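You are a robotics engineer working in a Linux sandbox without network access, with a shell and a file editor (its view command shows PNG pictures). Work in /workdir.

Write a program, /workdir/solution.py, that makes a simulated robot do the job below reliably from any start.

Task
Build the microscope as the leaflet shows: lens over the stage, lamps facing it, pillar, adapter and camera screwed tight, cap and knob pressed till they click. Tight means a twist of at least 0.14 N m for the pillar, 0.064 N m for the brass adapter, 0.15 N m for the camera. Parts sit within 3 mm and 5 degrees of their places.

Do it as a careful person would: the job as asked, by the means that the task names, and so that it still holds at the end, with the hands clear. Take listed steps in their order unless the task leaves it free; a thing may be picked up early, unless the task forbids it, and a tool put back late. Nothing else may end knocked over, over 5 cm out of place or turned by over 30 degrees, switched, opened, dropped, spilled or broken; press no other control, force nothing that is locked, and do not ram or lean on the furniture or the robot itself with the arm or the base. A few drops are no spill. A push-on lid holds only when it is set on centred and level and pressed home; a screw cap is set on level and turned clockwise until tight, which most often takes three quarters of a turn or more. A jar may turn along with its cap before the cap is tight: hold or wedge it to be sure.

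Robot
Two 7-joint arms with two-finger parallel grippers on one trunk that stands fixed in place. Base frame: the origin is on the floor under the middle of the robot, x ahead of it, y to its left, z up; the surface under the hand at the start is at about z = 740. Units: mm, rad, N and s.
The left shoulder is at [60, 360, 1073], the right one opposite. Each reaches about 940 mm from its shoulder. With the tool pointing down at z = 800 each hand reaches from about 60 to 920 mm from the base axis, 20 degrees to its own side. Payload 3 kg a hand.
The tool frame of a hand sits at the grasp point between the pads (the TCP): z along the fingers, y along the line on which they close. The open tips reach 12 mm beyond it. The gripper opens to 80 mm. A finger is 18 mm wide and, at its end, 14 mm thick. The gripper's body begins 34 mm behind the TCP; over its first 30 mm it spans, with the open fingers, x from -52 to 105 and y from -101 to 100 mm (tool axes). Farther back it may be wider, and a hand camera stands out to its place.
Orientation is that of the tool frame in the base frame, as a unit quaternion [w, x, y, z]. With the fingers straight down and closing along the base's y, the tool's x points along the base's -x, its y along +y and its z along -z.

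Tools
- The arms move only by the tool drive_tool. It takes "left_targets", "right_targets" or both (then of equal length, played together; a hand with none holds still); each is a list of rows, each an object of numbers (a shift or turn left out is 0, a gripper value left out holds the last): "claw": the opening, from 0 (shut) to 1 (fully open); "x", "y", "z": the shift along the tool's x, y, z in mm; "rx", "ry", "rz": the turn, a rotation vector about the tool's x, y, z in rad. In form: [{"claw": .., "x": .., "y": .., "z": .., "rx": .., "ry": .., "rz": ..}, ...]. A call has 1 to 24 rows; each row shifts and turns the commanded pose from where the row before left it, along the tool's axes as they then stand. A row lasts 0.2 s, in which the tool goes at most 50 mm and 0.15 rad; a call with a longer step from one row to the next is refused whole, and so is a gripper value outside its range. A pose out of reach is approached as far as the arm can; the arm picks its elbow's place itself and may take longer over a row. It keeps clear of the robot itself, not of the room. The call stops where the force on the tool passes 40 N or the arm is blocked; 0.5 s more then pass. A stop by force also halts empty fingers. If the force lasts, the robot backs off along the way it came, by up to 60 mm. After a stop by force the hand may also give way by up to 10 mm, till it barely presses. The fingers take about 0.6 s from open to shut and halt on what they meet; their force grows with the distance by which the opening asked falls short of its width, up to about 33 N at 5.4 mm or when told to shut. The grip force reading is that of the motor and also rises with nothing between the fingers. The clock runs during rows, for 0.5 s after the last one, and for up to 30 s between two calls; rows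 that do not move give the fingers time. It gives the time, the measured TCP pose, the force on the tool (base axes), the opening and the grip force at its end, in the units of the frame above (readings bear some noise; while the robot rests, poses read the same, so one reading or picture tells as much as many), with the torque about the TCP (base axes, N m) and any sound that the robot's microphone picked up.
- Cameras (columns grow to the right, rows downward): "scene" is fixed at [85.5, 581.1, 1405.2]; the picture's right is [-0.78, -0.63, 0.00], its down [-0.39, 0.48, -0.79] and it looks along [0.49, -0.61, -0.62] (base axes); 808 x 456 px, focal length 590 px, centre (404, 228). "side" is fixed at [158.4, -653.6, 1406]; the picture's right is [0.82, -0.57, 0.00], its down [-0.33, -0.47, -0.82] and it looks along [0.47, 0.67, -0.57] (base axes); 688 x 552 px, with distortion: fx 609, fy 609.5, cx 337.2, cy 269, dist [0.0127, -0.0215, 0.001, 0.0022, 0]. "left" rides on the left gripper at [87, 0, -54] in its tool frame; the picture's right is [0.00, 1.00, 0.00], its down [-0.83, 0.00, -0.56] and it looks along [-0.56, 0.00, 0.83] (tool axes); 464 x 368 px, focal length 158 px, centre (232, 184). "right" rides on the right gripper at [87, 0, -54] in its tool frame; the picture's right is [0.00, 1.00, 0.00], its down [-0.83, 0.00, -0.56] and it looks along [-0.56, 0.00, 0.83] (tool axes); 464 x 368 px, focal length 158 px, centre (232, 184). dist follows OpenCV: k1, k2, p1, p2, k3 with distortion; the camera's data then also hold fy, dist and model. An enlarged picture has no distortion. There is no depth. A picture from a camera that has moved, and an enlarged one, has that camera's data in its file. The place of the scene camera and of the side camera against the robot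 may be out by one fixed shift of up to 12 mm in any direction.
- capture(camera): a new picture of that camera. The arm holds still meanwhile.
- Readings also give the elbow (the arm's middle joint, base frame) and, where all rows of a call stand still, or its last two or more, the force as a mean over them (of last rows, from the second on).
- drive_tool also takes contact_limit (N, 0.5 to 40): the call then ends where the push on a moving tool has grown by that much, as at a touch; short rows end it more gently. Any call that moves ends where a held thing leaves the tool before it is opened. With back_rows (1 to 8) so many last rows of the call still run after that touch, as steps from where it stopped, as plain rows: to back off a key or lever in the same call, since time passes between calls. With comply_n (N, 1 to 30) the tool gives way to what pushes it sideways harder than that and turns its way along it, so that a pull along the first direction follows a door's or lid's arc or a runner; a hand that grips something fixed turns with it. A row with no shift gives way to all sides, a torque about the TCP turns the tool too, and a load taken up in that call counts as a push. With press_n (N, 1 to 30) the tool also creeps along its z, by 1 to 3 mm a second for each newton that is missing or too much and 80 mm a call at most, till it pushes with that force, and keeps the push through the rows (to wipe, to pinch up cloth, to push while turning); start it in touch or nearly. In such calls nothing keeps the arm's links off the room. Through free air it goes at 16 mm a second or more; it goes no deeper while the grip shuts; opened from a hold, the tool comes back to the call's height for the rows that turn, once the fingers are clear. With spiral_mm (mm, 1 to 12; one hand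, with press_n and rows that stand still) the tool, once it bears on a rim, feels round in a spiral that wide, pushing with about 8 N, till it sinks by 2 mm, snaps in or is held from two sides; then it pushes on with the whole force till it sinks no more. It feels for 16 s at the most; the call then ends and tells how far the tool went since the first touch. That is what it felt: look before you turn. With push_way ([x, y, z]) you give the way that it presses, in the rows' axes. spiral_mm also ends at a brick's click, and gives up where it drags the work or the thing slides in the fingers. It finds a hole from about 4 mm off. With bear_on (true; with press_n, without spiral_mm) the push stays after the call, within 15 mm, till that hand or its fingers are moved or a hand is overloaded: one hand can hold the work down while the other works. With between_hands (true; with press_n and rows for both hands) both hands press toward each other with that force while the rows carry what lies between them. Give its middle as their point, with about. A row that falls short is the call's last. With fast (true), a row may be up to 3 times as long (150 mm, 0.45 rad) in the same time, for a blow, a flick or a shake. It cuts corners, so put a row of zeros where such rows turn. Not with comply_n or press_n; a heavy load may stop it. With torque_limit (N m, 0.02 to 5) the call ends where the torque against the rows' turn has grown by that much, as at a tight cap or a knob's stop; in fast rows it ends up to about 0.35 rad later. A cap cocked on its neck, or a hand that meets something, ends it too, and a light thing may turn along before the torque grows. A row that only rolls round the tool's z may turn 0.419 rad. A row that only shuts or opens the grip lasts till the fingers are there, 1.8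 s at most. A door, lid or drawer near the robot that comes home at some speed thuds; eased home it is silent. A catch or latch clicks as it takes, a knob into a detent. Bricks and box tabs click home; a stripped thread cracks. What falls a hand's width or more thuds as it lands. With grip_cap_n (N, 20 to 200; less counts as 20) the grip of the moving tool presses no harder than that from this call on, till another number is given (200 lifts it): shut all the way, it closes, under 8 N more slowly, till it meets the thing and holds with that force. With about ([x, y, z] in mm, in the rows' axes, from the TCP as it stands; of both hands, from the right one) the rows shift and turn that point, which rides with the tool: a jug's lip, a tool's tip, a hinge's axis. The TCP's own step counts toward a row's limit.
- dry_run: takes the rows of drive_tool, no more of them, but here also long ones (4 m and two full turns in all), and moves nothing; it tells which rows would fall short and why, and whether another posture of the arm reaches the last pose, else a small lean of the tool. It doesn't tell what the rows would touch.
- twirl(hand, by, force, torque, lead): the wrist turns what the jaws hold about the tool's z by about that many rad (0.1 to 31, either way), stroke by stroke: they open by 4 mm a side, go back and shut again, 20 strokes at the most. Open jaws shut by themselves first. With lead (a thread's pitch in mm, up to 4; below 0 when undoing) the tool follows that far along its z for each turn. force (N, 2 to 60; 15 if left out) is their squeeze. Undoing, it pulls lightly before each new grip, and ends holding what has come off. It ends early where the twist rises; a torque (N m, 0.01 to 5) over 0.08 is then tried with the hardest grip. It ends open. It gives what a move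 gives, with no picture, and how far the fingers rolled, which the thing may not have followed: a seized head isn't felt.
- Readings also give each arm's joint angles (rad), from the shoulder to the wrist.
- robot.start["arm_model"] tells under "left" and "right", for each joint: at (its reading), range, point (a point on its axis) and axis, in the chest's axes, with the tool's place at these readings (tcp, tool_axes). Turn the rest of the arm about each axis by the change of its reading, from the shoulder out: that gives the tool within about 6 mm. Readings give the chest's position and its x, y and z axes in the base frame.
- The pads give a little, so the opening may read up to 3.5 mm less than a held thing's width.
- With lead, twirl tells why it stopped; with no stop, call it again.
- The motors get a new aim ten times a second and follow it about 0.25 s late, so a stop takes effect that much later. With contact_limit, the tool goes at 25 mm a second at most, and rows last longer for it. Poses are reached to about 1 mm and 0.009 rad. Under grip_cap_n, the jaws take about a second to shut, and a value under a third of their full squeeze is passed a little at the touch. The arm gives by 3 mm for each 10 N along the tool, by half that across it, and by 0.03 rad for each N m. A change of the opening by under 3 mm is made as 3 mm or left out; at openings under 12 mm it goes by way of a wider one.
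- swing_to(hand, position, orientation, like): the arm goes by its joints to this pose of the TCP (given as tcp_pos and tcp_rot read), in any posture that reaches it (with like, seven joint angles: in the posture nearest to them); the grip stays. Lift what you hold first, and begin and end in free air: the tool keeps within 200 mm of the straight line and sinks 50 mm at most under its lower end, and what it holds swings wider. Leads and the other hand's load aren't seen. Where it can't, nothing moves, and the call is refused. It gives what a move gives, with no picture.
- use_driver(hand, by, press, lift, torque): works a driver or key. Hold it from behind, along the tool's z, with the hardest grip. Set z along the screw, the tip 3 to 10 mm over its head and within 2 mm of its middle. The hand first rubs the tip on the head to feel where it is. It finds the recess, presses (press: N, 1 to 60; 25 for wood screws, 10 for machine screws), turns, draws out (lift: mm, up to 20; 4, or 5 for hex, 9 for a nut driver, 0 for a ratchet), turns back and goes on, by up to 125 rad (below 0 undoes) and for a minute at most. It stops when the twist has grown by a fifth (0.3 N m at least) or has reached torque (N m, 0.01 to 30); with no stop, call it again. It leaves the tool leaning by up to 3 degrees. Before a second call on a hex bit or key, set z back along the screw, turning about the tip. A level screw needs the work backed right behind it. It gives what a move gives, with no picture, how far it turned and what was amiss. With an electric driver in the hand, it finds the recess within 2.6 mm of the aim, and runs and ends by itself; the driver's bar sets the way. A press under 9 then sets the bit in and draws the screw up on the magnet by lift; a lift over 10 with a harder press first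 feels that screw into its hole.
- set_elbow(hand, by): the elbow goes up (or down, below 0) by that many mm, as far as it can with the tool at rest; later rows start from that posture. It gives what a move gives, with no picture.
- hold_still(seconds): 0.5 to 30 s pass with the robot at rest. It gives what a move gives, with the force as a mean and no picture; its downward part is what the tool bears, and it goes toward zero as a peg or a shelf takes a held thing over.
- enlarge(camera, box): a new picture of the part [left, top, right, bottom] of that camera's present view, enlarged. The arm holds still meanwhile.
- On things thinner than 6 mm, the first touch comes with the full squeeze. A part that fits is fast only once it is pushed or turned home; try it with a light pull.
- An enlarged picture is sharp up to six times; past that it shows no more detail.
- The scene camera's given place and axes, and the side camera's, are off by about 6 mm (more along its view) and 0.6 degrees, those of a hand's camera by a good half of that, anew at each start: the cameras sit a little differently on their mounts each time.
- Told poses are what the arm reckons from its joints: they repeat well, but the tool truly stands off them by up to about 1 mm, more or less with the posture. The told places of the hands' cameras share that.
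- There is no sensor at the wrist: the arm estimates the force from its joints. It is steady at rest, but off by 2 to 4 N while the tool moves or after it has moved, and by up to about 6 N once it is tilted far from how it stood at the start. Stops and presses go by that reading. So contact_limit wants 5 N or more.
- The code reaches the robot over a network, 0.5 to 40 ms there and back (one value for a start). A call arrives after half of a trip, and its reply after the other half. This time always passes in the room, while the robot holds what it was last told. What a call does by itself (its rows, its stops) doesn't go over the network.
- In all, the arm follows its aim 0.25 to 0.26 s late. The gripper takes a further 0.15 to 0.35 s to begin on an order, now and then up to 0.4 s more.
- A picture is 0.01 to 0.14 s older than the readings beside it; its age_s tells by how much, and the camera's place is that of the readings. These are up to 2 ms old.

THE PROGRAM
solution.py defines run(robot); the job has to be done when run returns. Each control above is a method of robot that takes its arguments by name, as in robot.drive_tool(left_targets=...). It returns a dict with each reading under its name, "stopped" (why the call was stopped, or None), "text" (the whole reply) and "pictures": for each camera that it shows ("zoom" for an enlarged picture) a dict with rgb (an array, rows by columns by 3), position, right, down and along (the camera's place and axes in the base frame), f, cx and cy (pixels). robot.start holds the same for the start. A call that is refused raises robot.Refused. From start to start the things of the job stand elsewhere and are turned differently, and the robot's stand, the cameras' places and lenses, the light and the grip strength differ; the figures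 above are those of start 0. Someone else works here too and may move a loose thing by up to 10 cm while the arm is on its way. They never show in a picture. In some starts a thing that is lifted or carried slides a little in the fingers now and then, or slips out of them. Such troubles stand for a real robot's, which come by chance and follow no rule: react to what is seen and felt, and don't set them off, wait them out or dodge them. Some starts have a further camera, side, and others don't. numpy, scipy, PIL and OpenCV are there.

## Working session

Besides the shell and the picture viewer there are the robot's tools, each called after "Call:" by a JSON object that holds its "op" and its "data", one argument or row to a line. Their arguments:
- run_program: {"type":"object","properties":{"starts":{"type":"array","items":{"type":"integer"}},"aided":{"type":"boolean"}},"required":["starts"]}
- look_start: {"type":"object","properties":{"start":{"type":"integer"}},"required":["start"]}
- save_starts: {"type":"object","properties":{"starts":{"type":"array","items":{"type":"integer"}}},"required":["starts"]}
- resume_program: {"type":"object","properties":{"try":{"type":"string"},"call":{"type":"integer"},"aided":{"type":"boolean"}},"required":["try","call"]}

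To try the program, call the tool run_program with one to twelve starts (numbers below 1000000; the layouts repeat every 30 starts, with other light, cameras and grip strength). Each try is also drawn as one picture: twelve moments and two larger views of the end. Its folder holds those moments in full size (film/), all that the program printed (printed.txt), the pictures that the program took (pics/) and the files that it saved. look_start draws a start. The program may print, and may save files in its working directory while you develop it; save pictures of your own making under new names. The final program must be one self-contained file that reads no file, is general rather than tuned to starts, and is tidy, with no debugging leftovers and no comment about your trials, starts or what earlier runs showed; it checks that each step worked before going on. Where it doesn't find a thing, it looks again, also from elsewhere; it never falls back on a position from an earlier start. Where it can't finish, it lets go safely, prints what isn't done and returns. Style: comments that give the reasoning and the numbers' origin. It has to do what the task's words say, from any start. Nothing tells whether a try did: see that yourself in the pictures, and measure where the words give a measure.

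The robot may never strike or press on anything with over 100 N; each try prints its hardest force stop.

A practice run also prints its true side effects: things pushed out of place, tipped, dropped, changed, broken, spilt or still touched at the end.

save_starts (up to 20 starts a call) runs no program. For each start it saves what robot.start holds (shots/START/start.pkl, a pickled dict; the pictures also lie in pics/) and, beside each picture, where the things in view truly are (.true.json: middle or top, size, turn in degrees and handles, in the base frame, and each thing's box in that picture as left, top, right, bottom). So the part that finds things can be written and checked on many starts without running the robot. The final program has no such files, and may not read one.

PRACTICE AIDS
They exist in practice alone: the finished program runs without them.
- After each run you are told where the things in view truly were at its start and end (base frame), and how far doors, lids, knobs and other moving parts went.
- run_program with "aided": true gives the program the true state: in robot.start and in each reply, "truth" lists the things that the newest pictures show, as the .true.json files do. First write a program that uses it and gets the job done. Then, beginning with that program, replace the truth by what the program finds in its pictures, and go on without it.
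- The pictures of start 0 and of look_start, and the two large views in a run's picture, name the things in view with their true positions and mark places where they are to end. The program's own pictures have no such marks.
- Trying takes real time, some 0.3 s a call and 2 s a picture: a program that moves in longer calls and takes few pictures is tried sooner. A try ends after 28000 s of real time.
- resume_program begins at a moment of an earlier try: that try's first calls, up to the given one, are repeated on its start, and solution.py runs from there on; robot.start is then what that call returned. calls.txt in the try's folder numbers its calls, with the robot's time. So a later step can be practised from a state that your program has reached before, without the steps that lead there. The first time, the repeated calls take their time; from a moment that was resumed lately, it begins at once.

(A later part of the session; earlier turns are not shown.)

```bash
cd /workdir; cut -c1-1100 runs/004_start0/printed.txt | head -8; ls runs/004_start0
```

```text
/workdir/runs/004_start0 ['.link', 'solution.py', 'printed.txt', 'pics'] True 2
['Refused', 'start']
[{'name': 'stage disc', 'centre': [493.0, 125.0, 761.0], 'size': [58.0, 58.0, 11.0], 'yaw': -90.0, 'tilt': 0, 'foot_top_z': [756.0, 767.0]}, {'name': 'lamp', 'centre': [750.0, -30.0, 756.0], 'size': [34.0, 18.0, 61.0], 'yaw': 151.0, 'tilt': 96, 'foot_top_z': [740.0, 771.0]}, {'name': 'lamp', 'centre': [717.0, -376.0, 770.0], 'size': [34.0, 18.0, 61.0], 'yaw': -69.0, 'tilt': 0, 'foot_top_z': [740.0, 801.0]}, {'name': 'height sleeve', 'centre': [651.0, 178.0, 783.0], 'size': [36.0, 36.0, 70.0], 'yaw': 28.0, 'tilt': 0, 'foot_top_z': [748.0, 818.0]}, {'name': 'focus arm', 'centre': [569.0, 309.0, 763.0], 'size': [56.0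, 139.0, 34.0], 'yaw': -122.0, 'tilt': 8, 'foot_top_z': [739.0, 788.0]}, {'name': 'zoom lens', 'centre': [727.0, -149.0, 784.0], 'size': [50.0, 50.0, 73.0], 'yaw': -32.0, 'tilt': 0, 'foot_top_z': [748.0, 821.0]}, {'name': 'dimmer knob', 'centre': [580.0, 208.0, 756.0], 'size': [22.0, 22.0, 17.0], 'yaw': 83.0, 'tilt': 0, 'foot_top_z': [748.0, 765.0]}, {'name': 'pillar', 'centre': [693.0, 115.0, 837.0], 'size': [25.0, 25.0, 178.0], 'yaw': -90.0, 'tilt': 0, 'foot_top_z': [748.0
{'stopped': None, 'time': 1.2, 'left_tcp_pos': [628.4, 215.2, 1055.0], 'left_tcp_rot': [0.0, -0.001, 1.0, 0.0], 'left_wrist_force': [0.0, 0.3, 0.2], 'left_wrist_torque': [0.01, -0.06, -0.02], 'left_width': 80.0, 'left_grasp_force': 0.0, 'left_joint angles': [0.176, 0.129, 0.075, 1.946, -0.01, 1.066, 0.258], 'left_elbow': [179.0, 331.9, 1376.0], 'right_tcp_pos': [606.5, -251.3, 1017.0], 'right_tcp_rot': [0.001, -0.001, 1.0, 0.0], 'right_wrist_force': [-0.2, -0.5, -0.1], 'right_wrist_torque': [0.01, 0.05, 0.0], 'right_width': 80.0, 'right_grasp_force': 0.2, 'right_joint angles': [0.113, 0.086, 0.086, 2.108, -0.009, 0.948, 0.201], 'right_elbow': [167.2, -341.0, 1380.9], "right joints allow a turn about the tool's z of": [1.745, -3.84], 'chest position': [0.1, -0.1, 1073.1], 'chest axes': [[1.0, 0.0, 0.0], [0.0, 1.0, 0.0], [0.0, 0.0, 1.0]], 'truth': [{'name': 'stage disc', 'centre': [493.0, 125.0, 761.0], 'size': [58.0, 58.0, 11.0], 'yaw': -90.0, 'tilt': 0, 'foot_top_z': [756.0, 767.0]}, {'name': 'lamp', 'centre': [750.0, -30.0, 756.0], 'size': [34.0, 18.0, 61.0], 'yaw': 151.0, 'tilt': 9
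{'stopped': None, 'text': 'right hand would fall short: row 1, 2, 3 (row 1: the arm is stretched; short by 63.0 mm and 0.0 rad; no clear posture reaches the last pose from here)', 'right hand would fall short': 'row 1, 2, 3 (row 1: the arm is stretched; short by 63.0 mm and 0.0 rad; no clear posture reaches the last pose from here)', 'truth': [{'name': 'stage disc', 'centre': [493.0, 125.0, 761.0], 'size': [58.0, 58.0, 11.0], 'yaw': -90.0, 'tilt': 0, 'foot_top_z': [756.0, 767.0]}, {'name': 'lamp', 'centre': [750.0, -30.0, 756.0], 'size': [34.0, 18.0, 61.0], 'yaw': 151.0, 'tilt': 96, 'foot_top_z': [740.0, 771.0]}, {'name': 'lamp', 'centre': [717.0, -376.0, 770.0], 'size': [34.0, 18.0, 61.0], 'yaw': -69.0, 'tilt': 0, 'foot_top_z': [740.0, 801.0]}, {'name': 'height sleeve', 'centre': [651.0, 178.0, 783.0], 'size': [36.0, 36.0, 70.0], 'yaw': 28.0, 'tilt': 0, 'foot_top_z': [748.0, 818.0]}, {'name': 'focus arm', 'centre': [569.0, 309.0, 763.0], 'size': [56.0, 139.0, 34.0], 'yaw': -122.0, 'tilt': 8, 'foot_top_z': [739.0, 788.0]}, {'name': 'zoom lens', 'centre': [727.0, -149.0, 784.0], 'size
time: 2.3
left_tcp_pos: [628.4, 215.2, 1055.0]
left_tcp_rot: [0.0, -0.001, 1.0, 0.0]
calls.txt
film
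film.png
pics
printed.txt
solution.py
x.txt
```

```bash
cd /workdir; cat > dev/ex.py <<'E'
"""exploration helpers (development only)"""
import numpy as np, json, pickle, time
from scipy.spatial.transform import Rotation as Rot
from PIL import Image
LOG=None
def log(*a):
    global LOG
    if LOG is None: LOG=open('log.txt','w')
    print(*a,file=LOG,flush=True)
np.set_printoptions(precision=2,suppress=True,linewidth=200)
def qR(q): return Rot.from_quat([q[1],q[2],q[3],q[0]]).as_matrix()
def Rq(R):
    q=Rot.from_matrix(R).as_quat(); return [q[3],q[0],q[1],q[2]]
def rv(v): return Rot.from_rotvec(v).as_matrix()
def Rz(a): return rv([0,0,a])
def Ry(a): return rv([0,a,0])
def Rx(a): return rv([a,0,0])
DOWN=np.diag([-1.,1,-1])
def tool(yaw=0,tilt=0):
    # yaw deg about base z; tilt>0: fingers lean away from the camera side (camera goes down)
    return Rz(np.radians(yaw))@DOWN@Ry(-np.radians(tilt))
CAMP=np.array([87,0,-54.]); CAMA=np.array([-0.5636,0,0.826])
class H:
    def __init__(s,robot,side):
        s.r=robot; s.side=side; s.last=robot.start
    def upd(s,r):
        if s.side+'_tcp_pos' in r: s.last=r
        return r
    @property
    def p(s): return np.array(s.last[s.side+'_tcp_pos'])
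    @property
    def R(s): return qR(s.last[s.side+'_tcp_rot'])
    @property
    def F(s): return np.array(s.last[s.side+'_wrist_force'])
    @property
    def w(s): return s.last[s.side+'_width']
    @property
    def q(s): return np.array(s.last[s.side+'_joint angles'])
    def drive(s,rows,**k):
        return s.upd(s.r.drive_tool(**{s.side+'_targets':rows},**k))
    def go(s,p,R=None,step=45,astep=0.14,**k):
        p0,R0=s.p,s.R
        if R is None: R=R0
        p=np.array(p,float)
        w=Rot.from_matrix(R0.T@R).as_rotvec()
        n=int(max(1,np.ceil(np.linalg.norm(p-p0)/step),np.ceil(np.linalg.norm(w)/astep)))
        rows=[]
        for i in range(n):
            Ri=R0@rv(w*i/n); d=Ri.T@(p-p0)/n
            rows.append(dict(x=d[0],y=d[1],z=d[2],rx=w[0]/n,ry=w[1]/n,rz=w[2]/n))
        for i in range(0,n,24):
            r=s.drive(rows[i:i+24],**k)
            if r['stopped']: log('STOP',r['stopped']); break
        e=s.p-p
        if np.linalg.norm(e)>2: log('go err',s.side,p,e,Rot.from_matrix(R.T@s.R).as_rotvec())
        return r
    def claw(s,mm,**k): return s.drive([dict(claw=mm/80)],**k)
    def zoom(s,P,rad,name=None,cam=None):
        cam=cam or s.side
        c=s.p+s.R@CAMP; R=s.R
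        A=R@CAMA; Rr=R@np.array([0,1,0]); D=np.cross(A,Rr)
        v=np.array(P)-c; z=v@A
        u=232+158.4*(v@Rr)/z; w=184+158.4*(v@D)/z; h=158.4*rad/z
        box=[max(0,u-h*1.26),max(0,w-h),min(464,u+h*1.26),min(368,w+h)]
        r=s.r.enlarge(camera=cam,box=[int(round(b)) for b in box])
        pic=r['pictures']['zoom']
        if name: pickle.dump(dict(pic=pic,p=s.p,R=s.R,P=np.array(P)),open(name+'.pkl','wb'))
        return pic
    def view(s,P,dist,yaw,tilt,rad,name=None,up=True):
        R=tool(yaw,tilt); tcp=np.array(P)-R@(CAMP+CAMA*dist)
        s.go(tcp,R)
        return s.zoom(P,rad,name)
def things(r,name): return [t for t in r['truth'] if t['name']==name]
E
cat > dev/mont.py <<'E'
import sys,pickle,numpy as np,cv2
from PIL import Image
def load(f):
    if f.endswith('.pkl'): return pickle.load(open(f,'rb'))['pic']['rgb']
    return np.array(Image.open(f).convert('RGB'))
def mont(ims,cols,out,gamma=1,scale=1,labels=None):
    H=max(i.shape[0] for i in ims);W=max(i.shape[1] for i in ims); rows=(len(ims)+cols-1)//cols
    M=np.zeros((rows*H,cols*W,3),np.uint8)
    for k,i in enumerate(ims):
        i=np.ascontiguousarray((255*(i/255.)**gamma).astype(np.uint8))
        if labels: cv2.putText(i,labels[k],(4,16),0,0.5,(255,255,0),1)
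        M[(k//cols)*H:(k//cols)*H+i.shape[0],(k%cols)*W:(k%cols)*W+i.shape[1]]=i
    if scale!=1: M=cv2.resize(M,None,fx=scale,fy=scale,interpolation=cv2.INTER_AREA if scale<1 else cv2.INTER_CUBIC)
    Image.fromarray(M).save(out)
if __name__=='__main__':
    cols=int(sys.argv[1]); g=float(sys.argv[2]); sc=float(sys.argv[3]); fs=sys.argv[4:]
    mont([load(f) for f in fs],cols,'/workdir/pics/a.png',g,sc,[f.split('/')[-1][:-4] for f in fs])
E
cat > solution.py <<'E'
import sys; sys.path.insert(0,'/workdir/dev')
from ex import *
def run(robot):
    R=H(robot,'right'); L=H(robot,'left')
    t0=time.time()
    L.go([450,400,1100])
    # leaflet
    c=np.array([890,0,873.])
    R.view(c+[-30,0,0],330,0,20,170,'leaf0')
    n=0
    for row,(dx,dz) in enumerate([(15,62),(-35,-10),(-80,-85)]):
        for col in range(5):
            R.zoom(c+[dx,160-80*col,dz],55,'leaf_%d_%d'%(row,col))
    log(time.time()-t0)
E
```

```text
(no output)
```

Call:
{"op": "run_program", "data": {
  "starts": [19],
  "aided": true
}}

```text
start 19: the program ran to its end; ended at 5 s after 18 calls; force stops 0; side effects: none; picture: runs/005_start19/film.png
truly, at the start (base frame, mm): stage disc middle [493.0, 75.0, 761.0], turned -90.0 degrees; lamp middle [442.0, -175.0, 757.0], turned 125.0 degrees; lamp middle [476.0, -315.0, 757.0], turned -100.0 degrees; height sleeve middle [704.0, 167.0, 783.0], turned 171.0 degrees; focus arm middle [575.0, 185.0, 765.0], turned -4.0 degrees; zoom lens middle [457.0, -20.0, 784.0], turned -115.0 degrees; dimmer knob middle [467.0, 258.0, 752.0], turned -5.0 degrees; pillar middle [693.0, 65.0, 837.0], turned -90.0 degrees; pillar cap middle [783.0, -320.0, 747.0], turned 79.0 degrees; brass adapter middle [765.0, -266.0, 758.0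], turned -96.0 degrees; camera middle [634.0, -195.0, 771.0], turned -89.0 degrees; microscope foot middle [608.0, -65.0, 764.0], turned -90.0 degrees; microscope work board middle [593.0, -65.0, 751.0], turned -90.0 degrees; microscope leaflet middle [897.0, -65.0, 873.0], turned -90.0 degrees; white charging lead middle [717.0, -460.0, 742.0]; small flat plug middle [816.0, -434.0, 744.0], turned -90.0 degrees
truly, at the end (base frame, mm): stage disc middle [493.0, 75.0, 761.0], turned -90.0 degrees; lamp middle [442.0, -175.0, 757.0], turned 125.0 degrees; lamp middle [476.0, -315.0, 757.0], turned -100.0 degrees; height sleeve middle [704.0, 167.0, 783.0], turned 171.0 degrees; focus arm middle [575.0, 185.0, 765.0], turned -4.0 degrees; zoom lens middle [457.0, -20.0, 784.0], turned -115.0 degrees; dimmer knob middle [467.0, 258.0, 752.0], turned -5.0 degrees; pillar middle [693.0, 65.0, 837.0], turned -90.0 degrees; pillar cap middle [783.0, -320.0, 747.0], turned 79.0 degrees; brass adapter middle [765.0, -266.0, 758.0], turned -96.0 degrees; camera middle [634.0, -195.0, 771.0], turned -89.0 degrees; microscope leaflet middle [897.0, -65.0, 873.0], turned -90.0 degrees; microscope foot middle [608.0, -65.0, 764.0], turned -90.0 degrees; microscope work board middle [593.0, -65.0, 751.0], turned -90.0 degrees
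```

```bash
cd /workdir; cat runs/005_start19/log.txt; python3 - <<'E'
import pickle,glob,numpy as np,cv2
from PIL import Image
# rectify on the leaflet plane using a homography from the overview
d=pickle.load(open('runs/005_start19/leaf0.pkl','rb'))
Image.fromarray(d['pic']['rgb']).resize((928,736)).save('pics/a.png')
E
```

```text
4.969717025756836
```

View /workdir/pics/a.png

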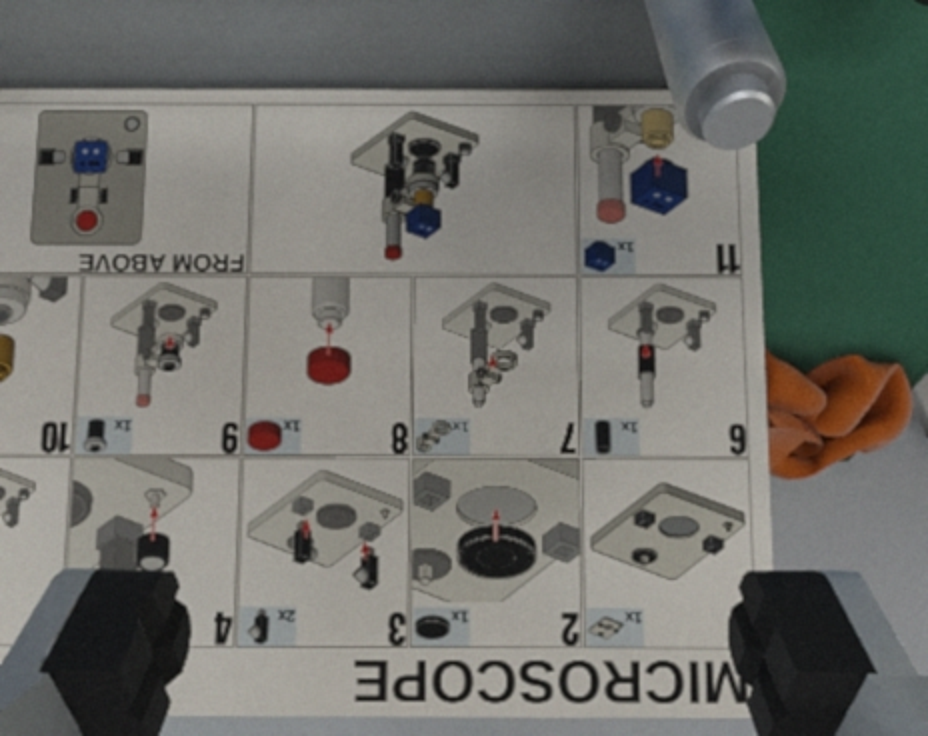

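```bash
cd /workdir; cat > solution.py <<'E'
import sys; sys.path.insert(0,'/workdir/dev')
from ex import *
def run(robot):
    R=H(robot,'right'); L=H(robot,'left')
    t0=time.time()
    L.go([450,450,1100])
    c=np.array([897,-65,873.])
    for row,(dx,dz) in enumerate([(10,58),(-32,-18),(-72,-90)]):
        for col in range(5):
            P=c+[dx,160-80*col,dz]
            T=tool(0,15); tcp=P-T@(np.array([50,0,150.]))
            tcp[2]=max(tcp[2],960)
            R.go(tcp,T)
            R.zoom(P,48,'leaf_%d_%d'%(row,col))
    log(time.time()-t0)
E
```

```text
(no output)
```

Call:
{"op": "run_program", "data": {
  "starts": [19]
}}

```text
start 19: the program ran to its end; ended at 19 s after 31 calls; force stops 0; side effects: none; picture: runs/006_start19/film.png
truly, at the start (base frame, mm): stage disc middle [493.0, 75.0, 761.0], turned -90.0 degrees; lamp middle [442.0, -175.0, 757.0], turned 125.0 degrees; lamp middle [476.0, -315.0, 757.0], turned -100.0 degrees; height sleeve middle [704.0, 167.0, 783.0], turned 171.0 degrees; focus arm middle [575.0, 185.0, 765.0], turned -4.0 degrees; zoom lens middle [457.0, -20.0, 784.0], turned -115.0 degrees; dimmer knob middle [467.0, 258.0, 752.0], turned -5.0 degrees; pillar middle [693.0, 65.0, 837.0], turned -90.0 degrees; pillar cap middle [783.0, -320.0, 747.0], turned 79.0 degrees; brass adapter middle [765.0, -266.0, 758.0], turned -96.0 degrees; camera middle [634.0, -195.0, 771.0], turned -89.0 degrees; microscope foot middle [608.0, -65.0, 764.0], turned -90.0 degrees; microscope work board middle [593.0, -65.0, 751.0], turned -90.0 degrees; microscope leaflet middle [897.0, -65.0, 873.0], turned -90.0 degrees; white charging lead middle [717.0, -460.0, 742.0]; small flat plug middle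 [816.0, -434.0, 744.0], turned -90.0 degrees
truly, at the end (base frame, mm): stage disc middle [493.0, 75.0, 761.0], turned -90.0 degrees; lamp middle [442.0, -175.0, 757.0], turned 125.0 degrees; lamp middle [476.0, -315.0, 757.0], turned -100.0 degrees; height sleeve middle [704.0, 167.0, 783.0], turned 171.0 degrees; focus arm middle [575.0, 185.0, 765.0], turned -4.0 degrees; zoom lens middle [457.0, -20.0, 784.0], turned -115.0 degrees; dimmer knob middle [467.0, 258.0, 752.0], turned -5.0 degrees; pillar middle [693.0, 65.0, 837.0], turned -90.0 degrees; pillar cap middle [783.0, -320.0, 747.0], turned 79.0 degrees; brass adapter middle [765.0, -266.0, 758.0], turned -96.0 degrees; camera middle [634.0, -195.0, 771.0], turned -89.0 degrees; microscope leaflet middle [897.0, -65.0, 873.0], turned -90.0 degrees; small flat plug middle [816.0, -434.0, 744.0], turned -90.0 degrees; silver phone middle [951.0, -455.0, 772.0], turned -90.0 degrees; wide plug middle [817.0, -486.0, 744.0], turned -90.0 degrees; microscope foot middle [608.0, -65.0, 764.0], turned -90.0 degrees
```

```bash
cd /workdir; D=$(ls -d runs/* | tail -1); cat $D/log.txt; python3 - <<E
import sys; sys.path.insert(0,'dev')
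from mont import *
ims=[load('$D/leaf_%d_%d.pkl'%(r,c))[::-1,::-1][:,40:-40] for r in range(3) for c in range(5)]
mont(ims,5,'pics/a.png',0.7)
E
```

```text
go err right [ 916.47   95.   1088.83] [-118.17 -103.8   -20.83] [-0.01  0.08  0.  ]
go err right [ 916.47   15.   1088.83] [-118.17  -24.1   -20.63] [-0.01  0.08  0.  ]
go err right [ 916.47  -65.   1088.83] [-117.57   54.3   -21.43] [ 0.    0.07 -0.  ]
go err right [ 916.47 -145.   1088.83] [-111.87  125.    -20.73] [0.   0.07 0.  ]
go err right [ 916.47 -225.   1088.83] [-89.97 161.6  -16.73] [-0.01  0.05  0.  ]
go err right [ 874.47   95.   1012.83] [ -48.47 -156.     58.37] [-0.01  0.05  0.  ]
go err right [ 874.47   15.   1012.83] [-48.07 -76.    57.57] [-0.01  0.05  0.  ]
go err right [ 874.47  -65.   1012.83] [-43.47   3.3   49.97] [-0.01  0.04  0.  ]
go err right [834.47  95.   960.  ] [  17.93 -150.4    24.  ] [ 0. -0.  0.]
go err right [834.47  15.   960.  ] [ 11.93 -54.4   18.3 ] [ 0. -0.  0.]
10.738730907440186
```

View /workdir/pics/a.png

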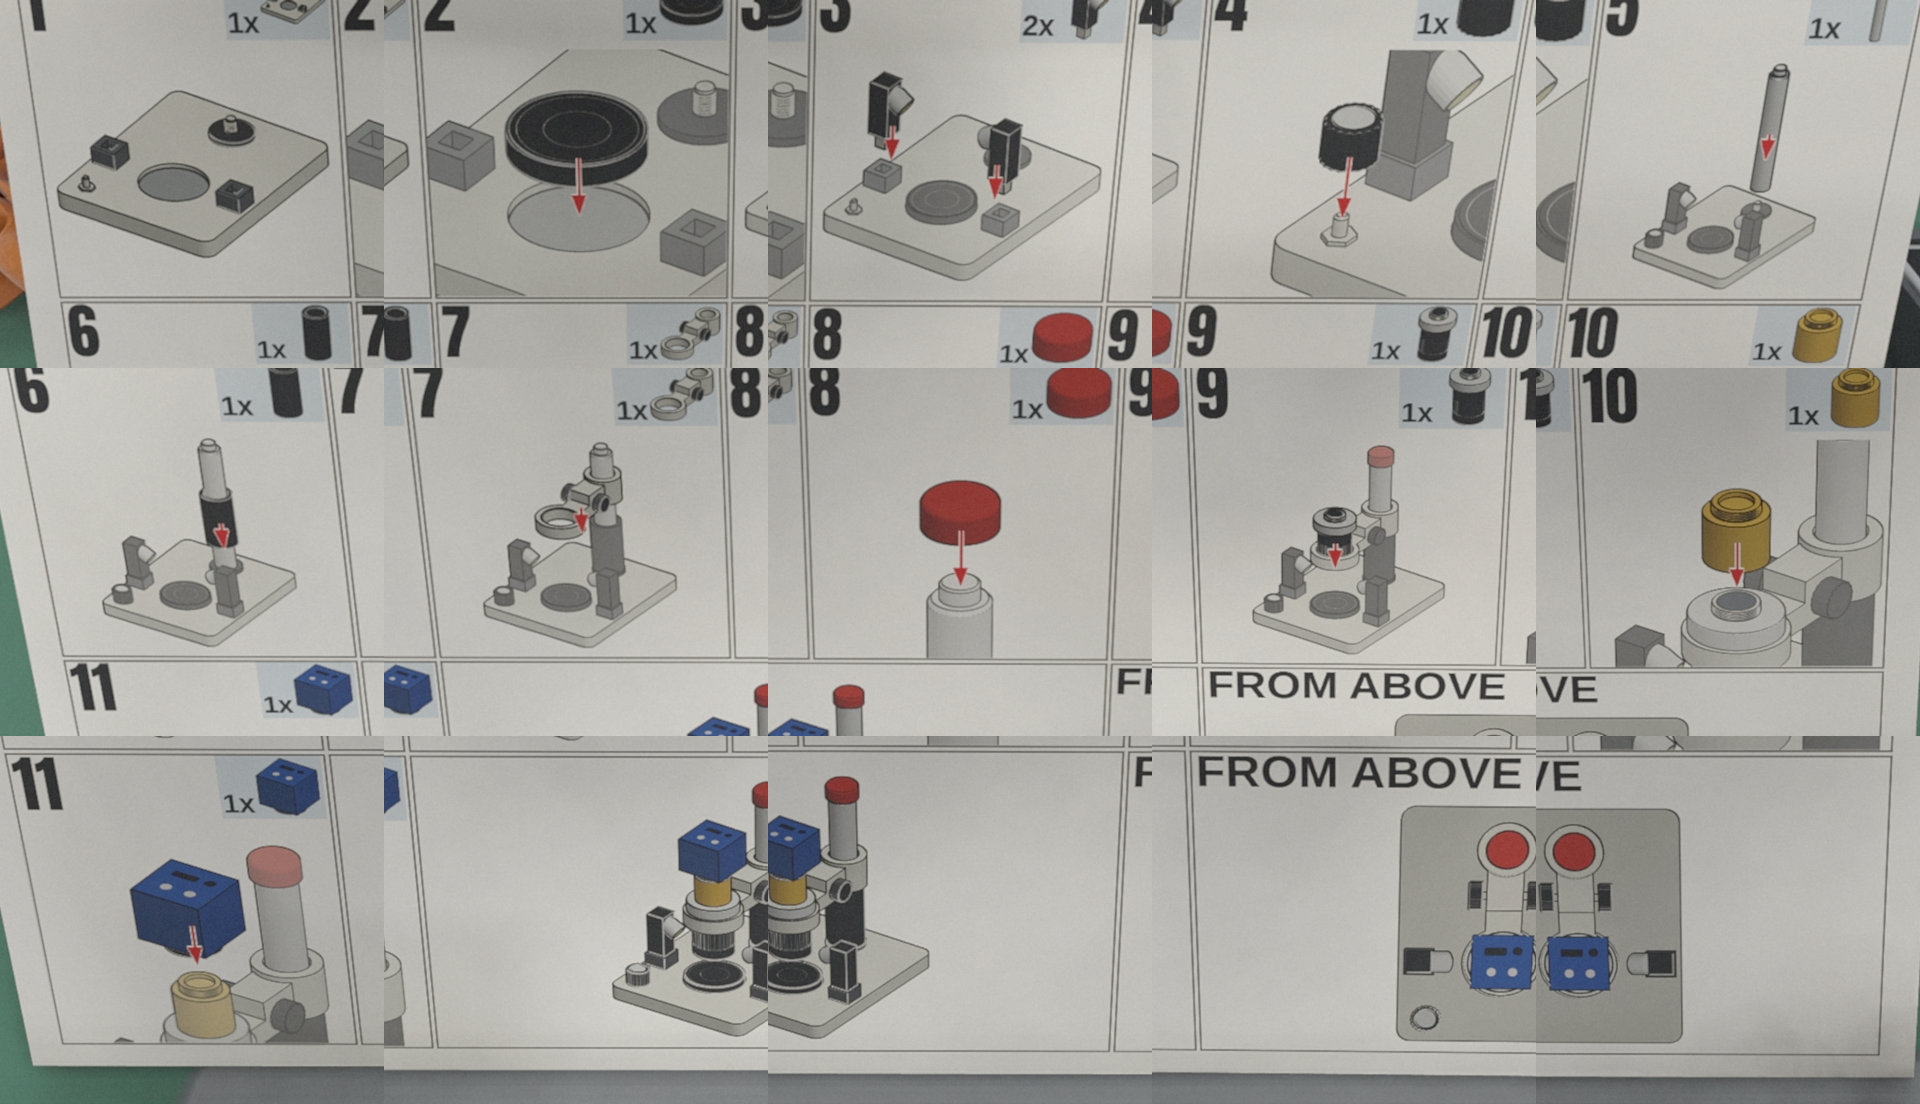

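```bash
cd /workdir; cat > solution.py <<'E'
import sys; sys.path.insert(0,'/workdir/dev')
from ex import *
def run(robot):
    R=H(robot,'right'); L=H(robot,'left')
    T={}
    for t in robot.start['truth']:
        n=t['name'].split()[-1]
        if n in T: n+='2'
        T[n]=t
    def sweep(h,names):
        for n,rad in names:
            P=np.array(T[n]['centre'])
            for k,(yaw,tilt) in enumerate([(0,-34),(0,0),(60,0),(-60,0),(0,25)]):
                Rr=tool(yaw,tilt); d=max(190,rad*2.4)
                tcp=P-Rr@(CAMP+CAMA*d)
                h.go([*h.p[:2],max(h.p[2],980)])
                h.go([*tcp[:2],980],Rr)
                h.go(tcp)
                h.zoom(P,rad,'%s_%d'%(n,k))
        h.go([*h.p[:2],1050],tool())
    L.go([450,450,1100])
    sweep(R,[('foot',100),('camera',40),('lamp',42),('lamp2',42),('lens',52),('adapter',32),('cap',28)])
    R.go([450,-450,1100])
    sweep(L,[('disc',38),('knob',25),('arm',70),('sleeve',50)])
E
```

```text
(no output)
```

Call:
{"op": "run_program", "data": {
  "starts": [15],
  "aided": true
}}

```text
start 15: the program ran to its end; ended at 273 s after 224 calls; force stops 0; side effects: none; picture: runs/007_start15/film.png
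truly, at the start (base frame, mm): stage disc middle [393.0, 175.0, 761.0], turned -90.0 degrees; lamp middle [327.0, 113.0, 753.0], turned -163.0 degrees; lamp middle [338.0, -202.0, 770.0], turned -34.0 degrees; height sleeve middle [641.0, 319.0, 783.0], turned -105.0 degrees; focus arm middle [530.0, 364.0, 763.0], turned -173.0 degrees; zoom lens middle [352.0, -26.0, 784.0], turned 83.0 degrees; dimmer knob middle [417.0, 284.0, 756.0], turned -89.0 degrees; pillar middle [593.0, 165.0, 837.0], turned -90.0 degrees; pillar cap middle [596.0, -201.0, 755.0], turned -93.0 degrees; brass adapter middle [595.0, -288.0, 762.0], turned -76.0 degrees; camera middle [611.0, -134.0, 771.0], turned 115.0 degrees; microscope foot middle [508.0, 35.0, 764.0], turned -90.0 degrees; microscope work board middle [493.0, 35.0, 751.0], turned -90.0 degrees; white charging lead middle [617.0, -360.0, 742.0]; microscope leaflet middle [817.0, 135.0, 873.0], turned -91.0 degrees; small flat plug middle [716.0, -334.0, 744.0], turned -90.0 degrees
truly, at the end (base frame, mm): stage disc middle [393.0, 175.0, 761.0], turned -90.0 degrees; lamp middle [327.0, 113.0, 753.0], turned -163.0 degrees; lamp middle [338.0, -202.0, 770.0], turned -34.0 degrees; height sleeve middle [641.0, 319.0, 783.0], turned -105.0 degrees; focus arm middle [530.0, 364.0, 763.0], turned -173.0 degrees; zoom lens middle [352.0, -26.0, 784.0], turned 83.0 degrees; dimmer knob middle [417.0, 284.0, 756.0], turned -89.0 degrees; pillar middle [593.0, 165.0, 837.0], turned -90.0 degrees; pillar cap middle [596.0, -201.0, 755.0], turned -93.0 degrees; brass adapter middle [595.0, -288.0, 762.0], turned -76.0 degrees; camera middle [611.0, -134.0, 771.0], turned 115.0 degrees; microscope leaflet middle [817.0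, 135.0, 873.0], turned -91.0 degrees; black charging lead middle [618.0, -484.0, 742.0]; white charging lead middle [617.0, -360.0, 742.0]; microscope foot middle [508.0, 35.0, 764.0], turned -90.0 degrees; microscope work board middle [493.0, 35.0, 751.0], turned -90.0 degrees
```

```bash
cd /workdir; D=$(ls -d runs/* | tail -1); cat $D/log.txt; python3 dev/mont.py 4 0.7 1 $D/{foot,camera,lamp,lamp2}_{0,1,2,4}.pkl
```

```text
go err right [ 276.29 -202.    980.  ] [16.21  5.9  -0.1 ] [0.07 0.12 0.31]
go err right [ 276.29 -202.    854.81] [ 16.41   5.8  125.09] [0. 0. 0.]
go err right [ 575.92 -201.    857.94] [-1.32  0.4   1.66] [ 0.  0. -0.]
go err right [ 450. -450. 1100.] [1.7 1.1 0.7] [ 0.    0.01 -0.  ]
go err left [330.5 175.5 980. ] [ 1.8 -1.8 -0.4] [-0.    0.01 -0.  ]
go err left [355.29 284.   980.  ] [14.51  4.6  -0.2 ] [0.06 0.11 0.29]
go err left [355.29 284.   840.81] [ 14.51   4.1  139.19] [0. 0. 0.]
go err left [519.9 346.5 980. ] [ 0.7 -2.  -0.5] [-0.  0. -0.]
```

View /workdir/pics/a.png

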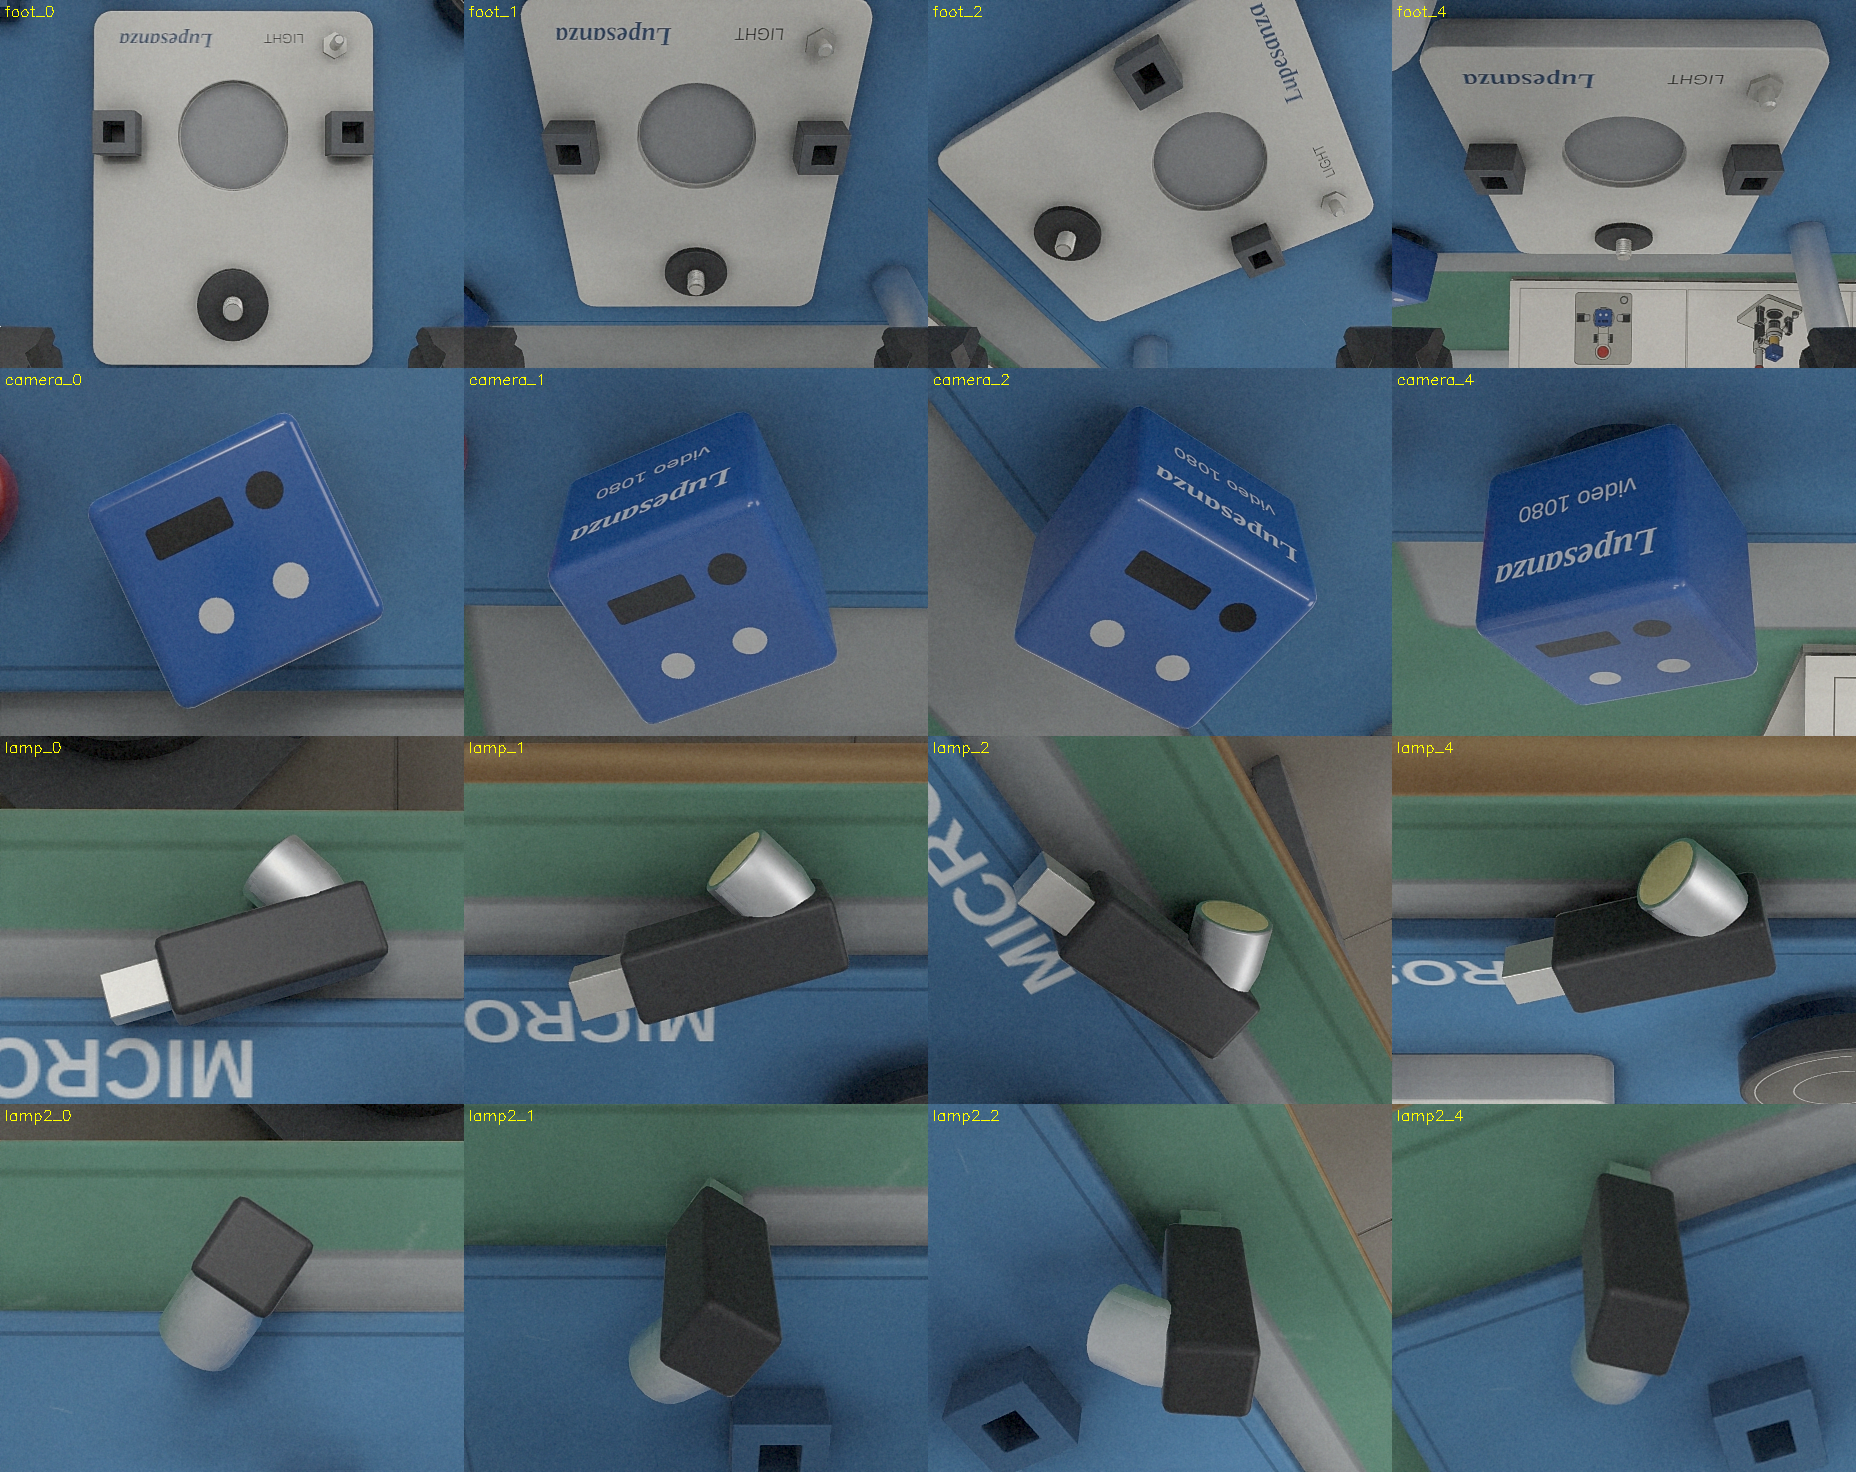

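```bash
cd /workdir; D=runs/007_start15; python3 - <<E
import sys; sys.path.insert(0,'dev')
from mont import *
N=['lens','adapter','cap','disc','knob','arm','sleeve']
fs=['$D/%s_%d.pkl'%(n,k) for k in (0,1,4) for n in N]
ims=[load(f)[:,48:-48] for f in fs]
mont(ims,7,'pics/a.png',0.7,0.75)
E
```

```text
(no output)
```

View /workdir/pics/a.png

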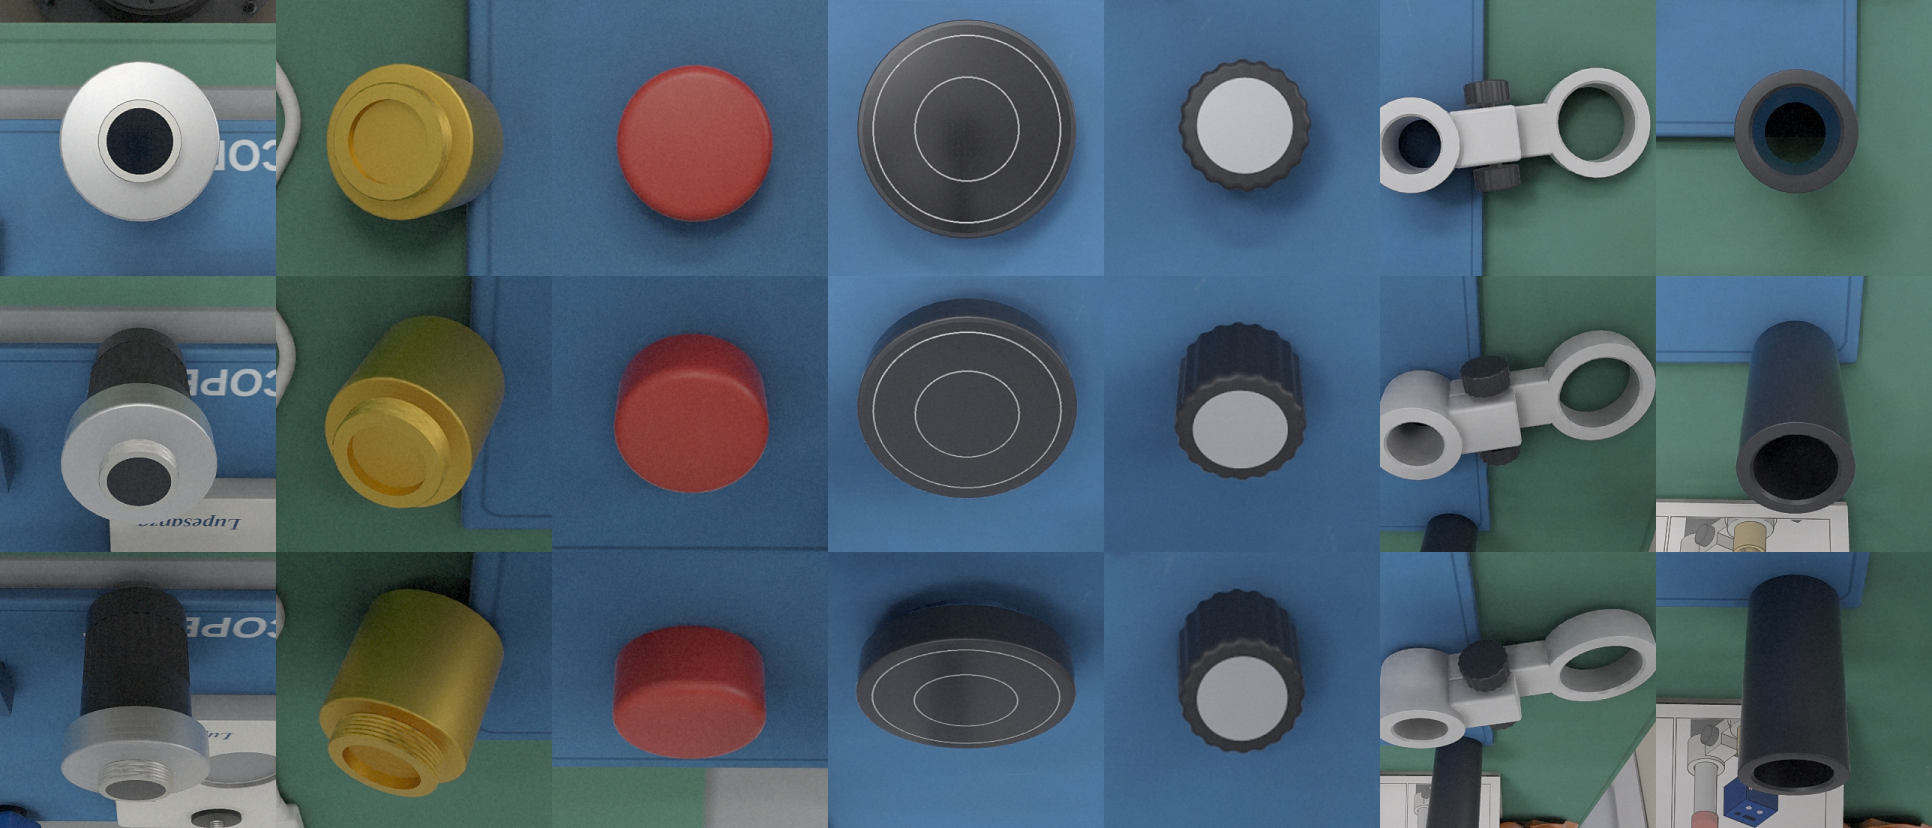

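```bash
cd /workdir; cat > solution.py <<'E'
import sys; sys.path.insert(0,'/workdir/dev')
from ex import *
def run(robot):
    R=H(robot,'right'); L=H(robot,'left')
    t0=time.time()
    P=np.array([520,-120,1000.])
    R.go(P,tool(0,0))
    # left camera looks horizontally along -y
    Tl=tool(-90,56)
    C=P+[0,330,60]
    L.go(C-Tl@CAMP,Tl)
    log(L.p,L.q,L.R@CAMA)
    for k,yaw in enumerate([0,90,-90,45]):
        R.go(P,tool(yaw,0))
        L.zoom(P+[0,0,110],150,'h%d'%k)
        pickle.dump((R.p,R.R,R.q),open('h%d_r.pkl'%k,'wb'))
        if k<2:
            L.zoom(P+[0,0,20],55,'f%d'%k)
    R.go(P,tool(90,0)); R.claw(20); L.zoom(P+[0,0,20],55,'f2'); pickle.dump((R.p,R.R,R.q),open('f2_r.pkl','wb'))
    R.go(P,tool(0,0))
    log('t',time.time()-t0); t0=time.time()
    for d in [0.3,0.3,0.3,0.3,-0.3,-0.3,-0.3,-0.3,1,1,-1,-1,0,0,5,0,-5,0]:
        p=R.p; r=R.drive([dict(x=d)]); log(d,R.p-p,R.p-P,R.F,r['time'],Rot.from_matrix(R.R@DOWN).as_rotvec()*1000)
    log('t',time.time()-t0); t0=time.time()
    for d in [(40,0,0),(-40,0,0),(0,40,0),(0,-40,0),(0,0,40),(0,0,-40),(0,0,40),(0,0,-40)]:
        p=R.p; r=R.drive([dict(x=d[0],y=d[1],z=d[2])]); log(d,R.p-p,R.p-P,R.F,r['time'])
        r=R.upd(robot.hold_still(seconds=0.5)); log('   ',R.p-P,R.F)
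    log('t',time.time()-t0); t0=time.time()
E
```

```text
(no output)
```

Call:
{"op": "run_program", "data": {
  "starts": [2],
  "aided": true
}}

```text
start 2: the program ran to its end; ended at 48 s after 50 calls; force stops 0; side effects: none; picture: runs/008_start2/film.png
truly, at the start (base frame, mm): stage disc middle [393.0, 225.0, 761.0], turned -90.0 degrees; lamp middle [332.0, 115.0, 754.0], turned -165.0 degrees; lamp middle [563.0, -176.0, 757.0], turned -11.0 degrees; height sleeve middle [676.0, 339.0, 775.0], turned 150.0 degrees; focus arm middle [504.0, 312.0, 765.0], turned 12.0 degrees; zoom lens middle [432.0, -57.0, 784.0], turned -101.0 degrees; dimmer knob middle [367.0, 301.0, 756.0], turned -161.0 degrees; pillar middle [593.0, 215.0, 837.0], turned -90.0 degrees; pillar cap middle [630.0, -231.0, 753.0], turned 15.0 degrees; brass adapter middle [642.0, -142.0, 766.0], turned -167.0 degrees; camera middle [540.0, -64.0, 771.0], turned -52.0 degrees; white charging lead middle [617.0, -310.0, 742.0]; small flat plug middle [716.0, -284.0, 744.0], turned -90.0 degrees; microscope foot middle [508.0, 85.0, 764.0], turned -90.0 degrees; wide plug middle [717.0, -336.0, 744.0], turned -90.0 degrees; microscope work board middle [493.0, 85.0, 751.0], turned -90.0 degrees
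truly, at the end (base frame, mm): stage disc middle [393.0, 225.0, 761.0], turned -90.0 degrees; lamp middle [332.0, 115.0, 754.0], turned -165.0 degrees; lamp middle [563.0, -176.0, 757.0], turned -11.0 degrees; height sleeve middle [676.0, 339.0, 775.0], turned 150.0 degrees; focus arm middle [504.0, 312.0, 765.0], turned 12.0 degrees; zoom lens middle [432.0, -57.0, 784.0], turned -101.0 degrees; dimmer knob middle [367.0, 301.0, 756.0], turned -161.0 degrees; pillar middle [593.0, 215.0, 837.0], turned -90.0 degrees; pillar cap middle [630.0, -231.0, 753.0], turned 15.0 degrees; brass adapter middle [642.0, -142.0, 766.0], turned -167.0 degrees; camera middle [540.0, -64.0, 771.0], turned -52.0 degrees; microscope foot middle [508.0, 85.0, 764.0], turned -90.0 degrees; microscope work board middle [493.0, 85.0, 751.0], turned -90.0 degrees; white charging lead middle [617.0, -310.0, 742.0]; small flat plug middle [716.0, -284.0, 744.0], turned -90.0 degrees; wide plug middle [717.0, -336.0, 744.0], turned -90.0 degrees
```

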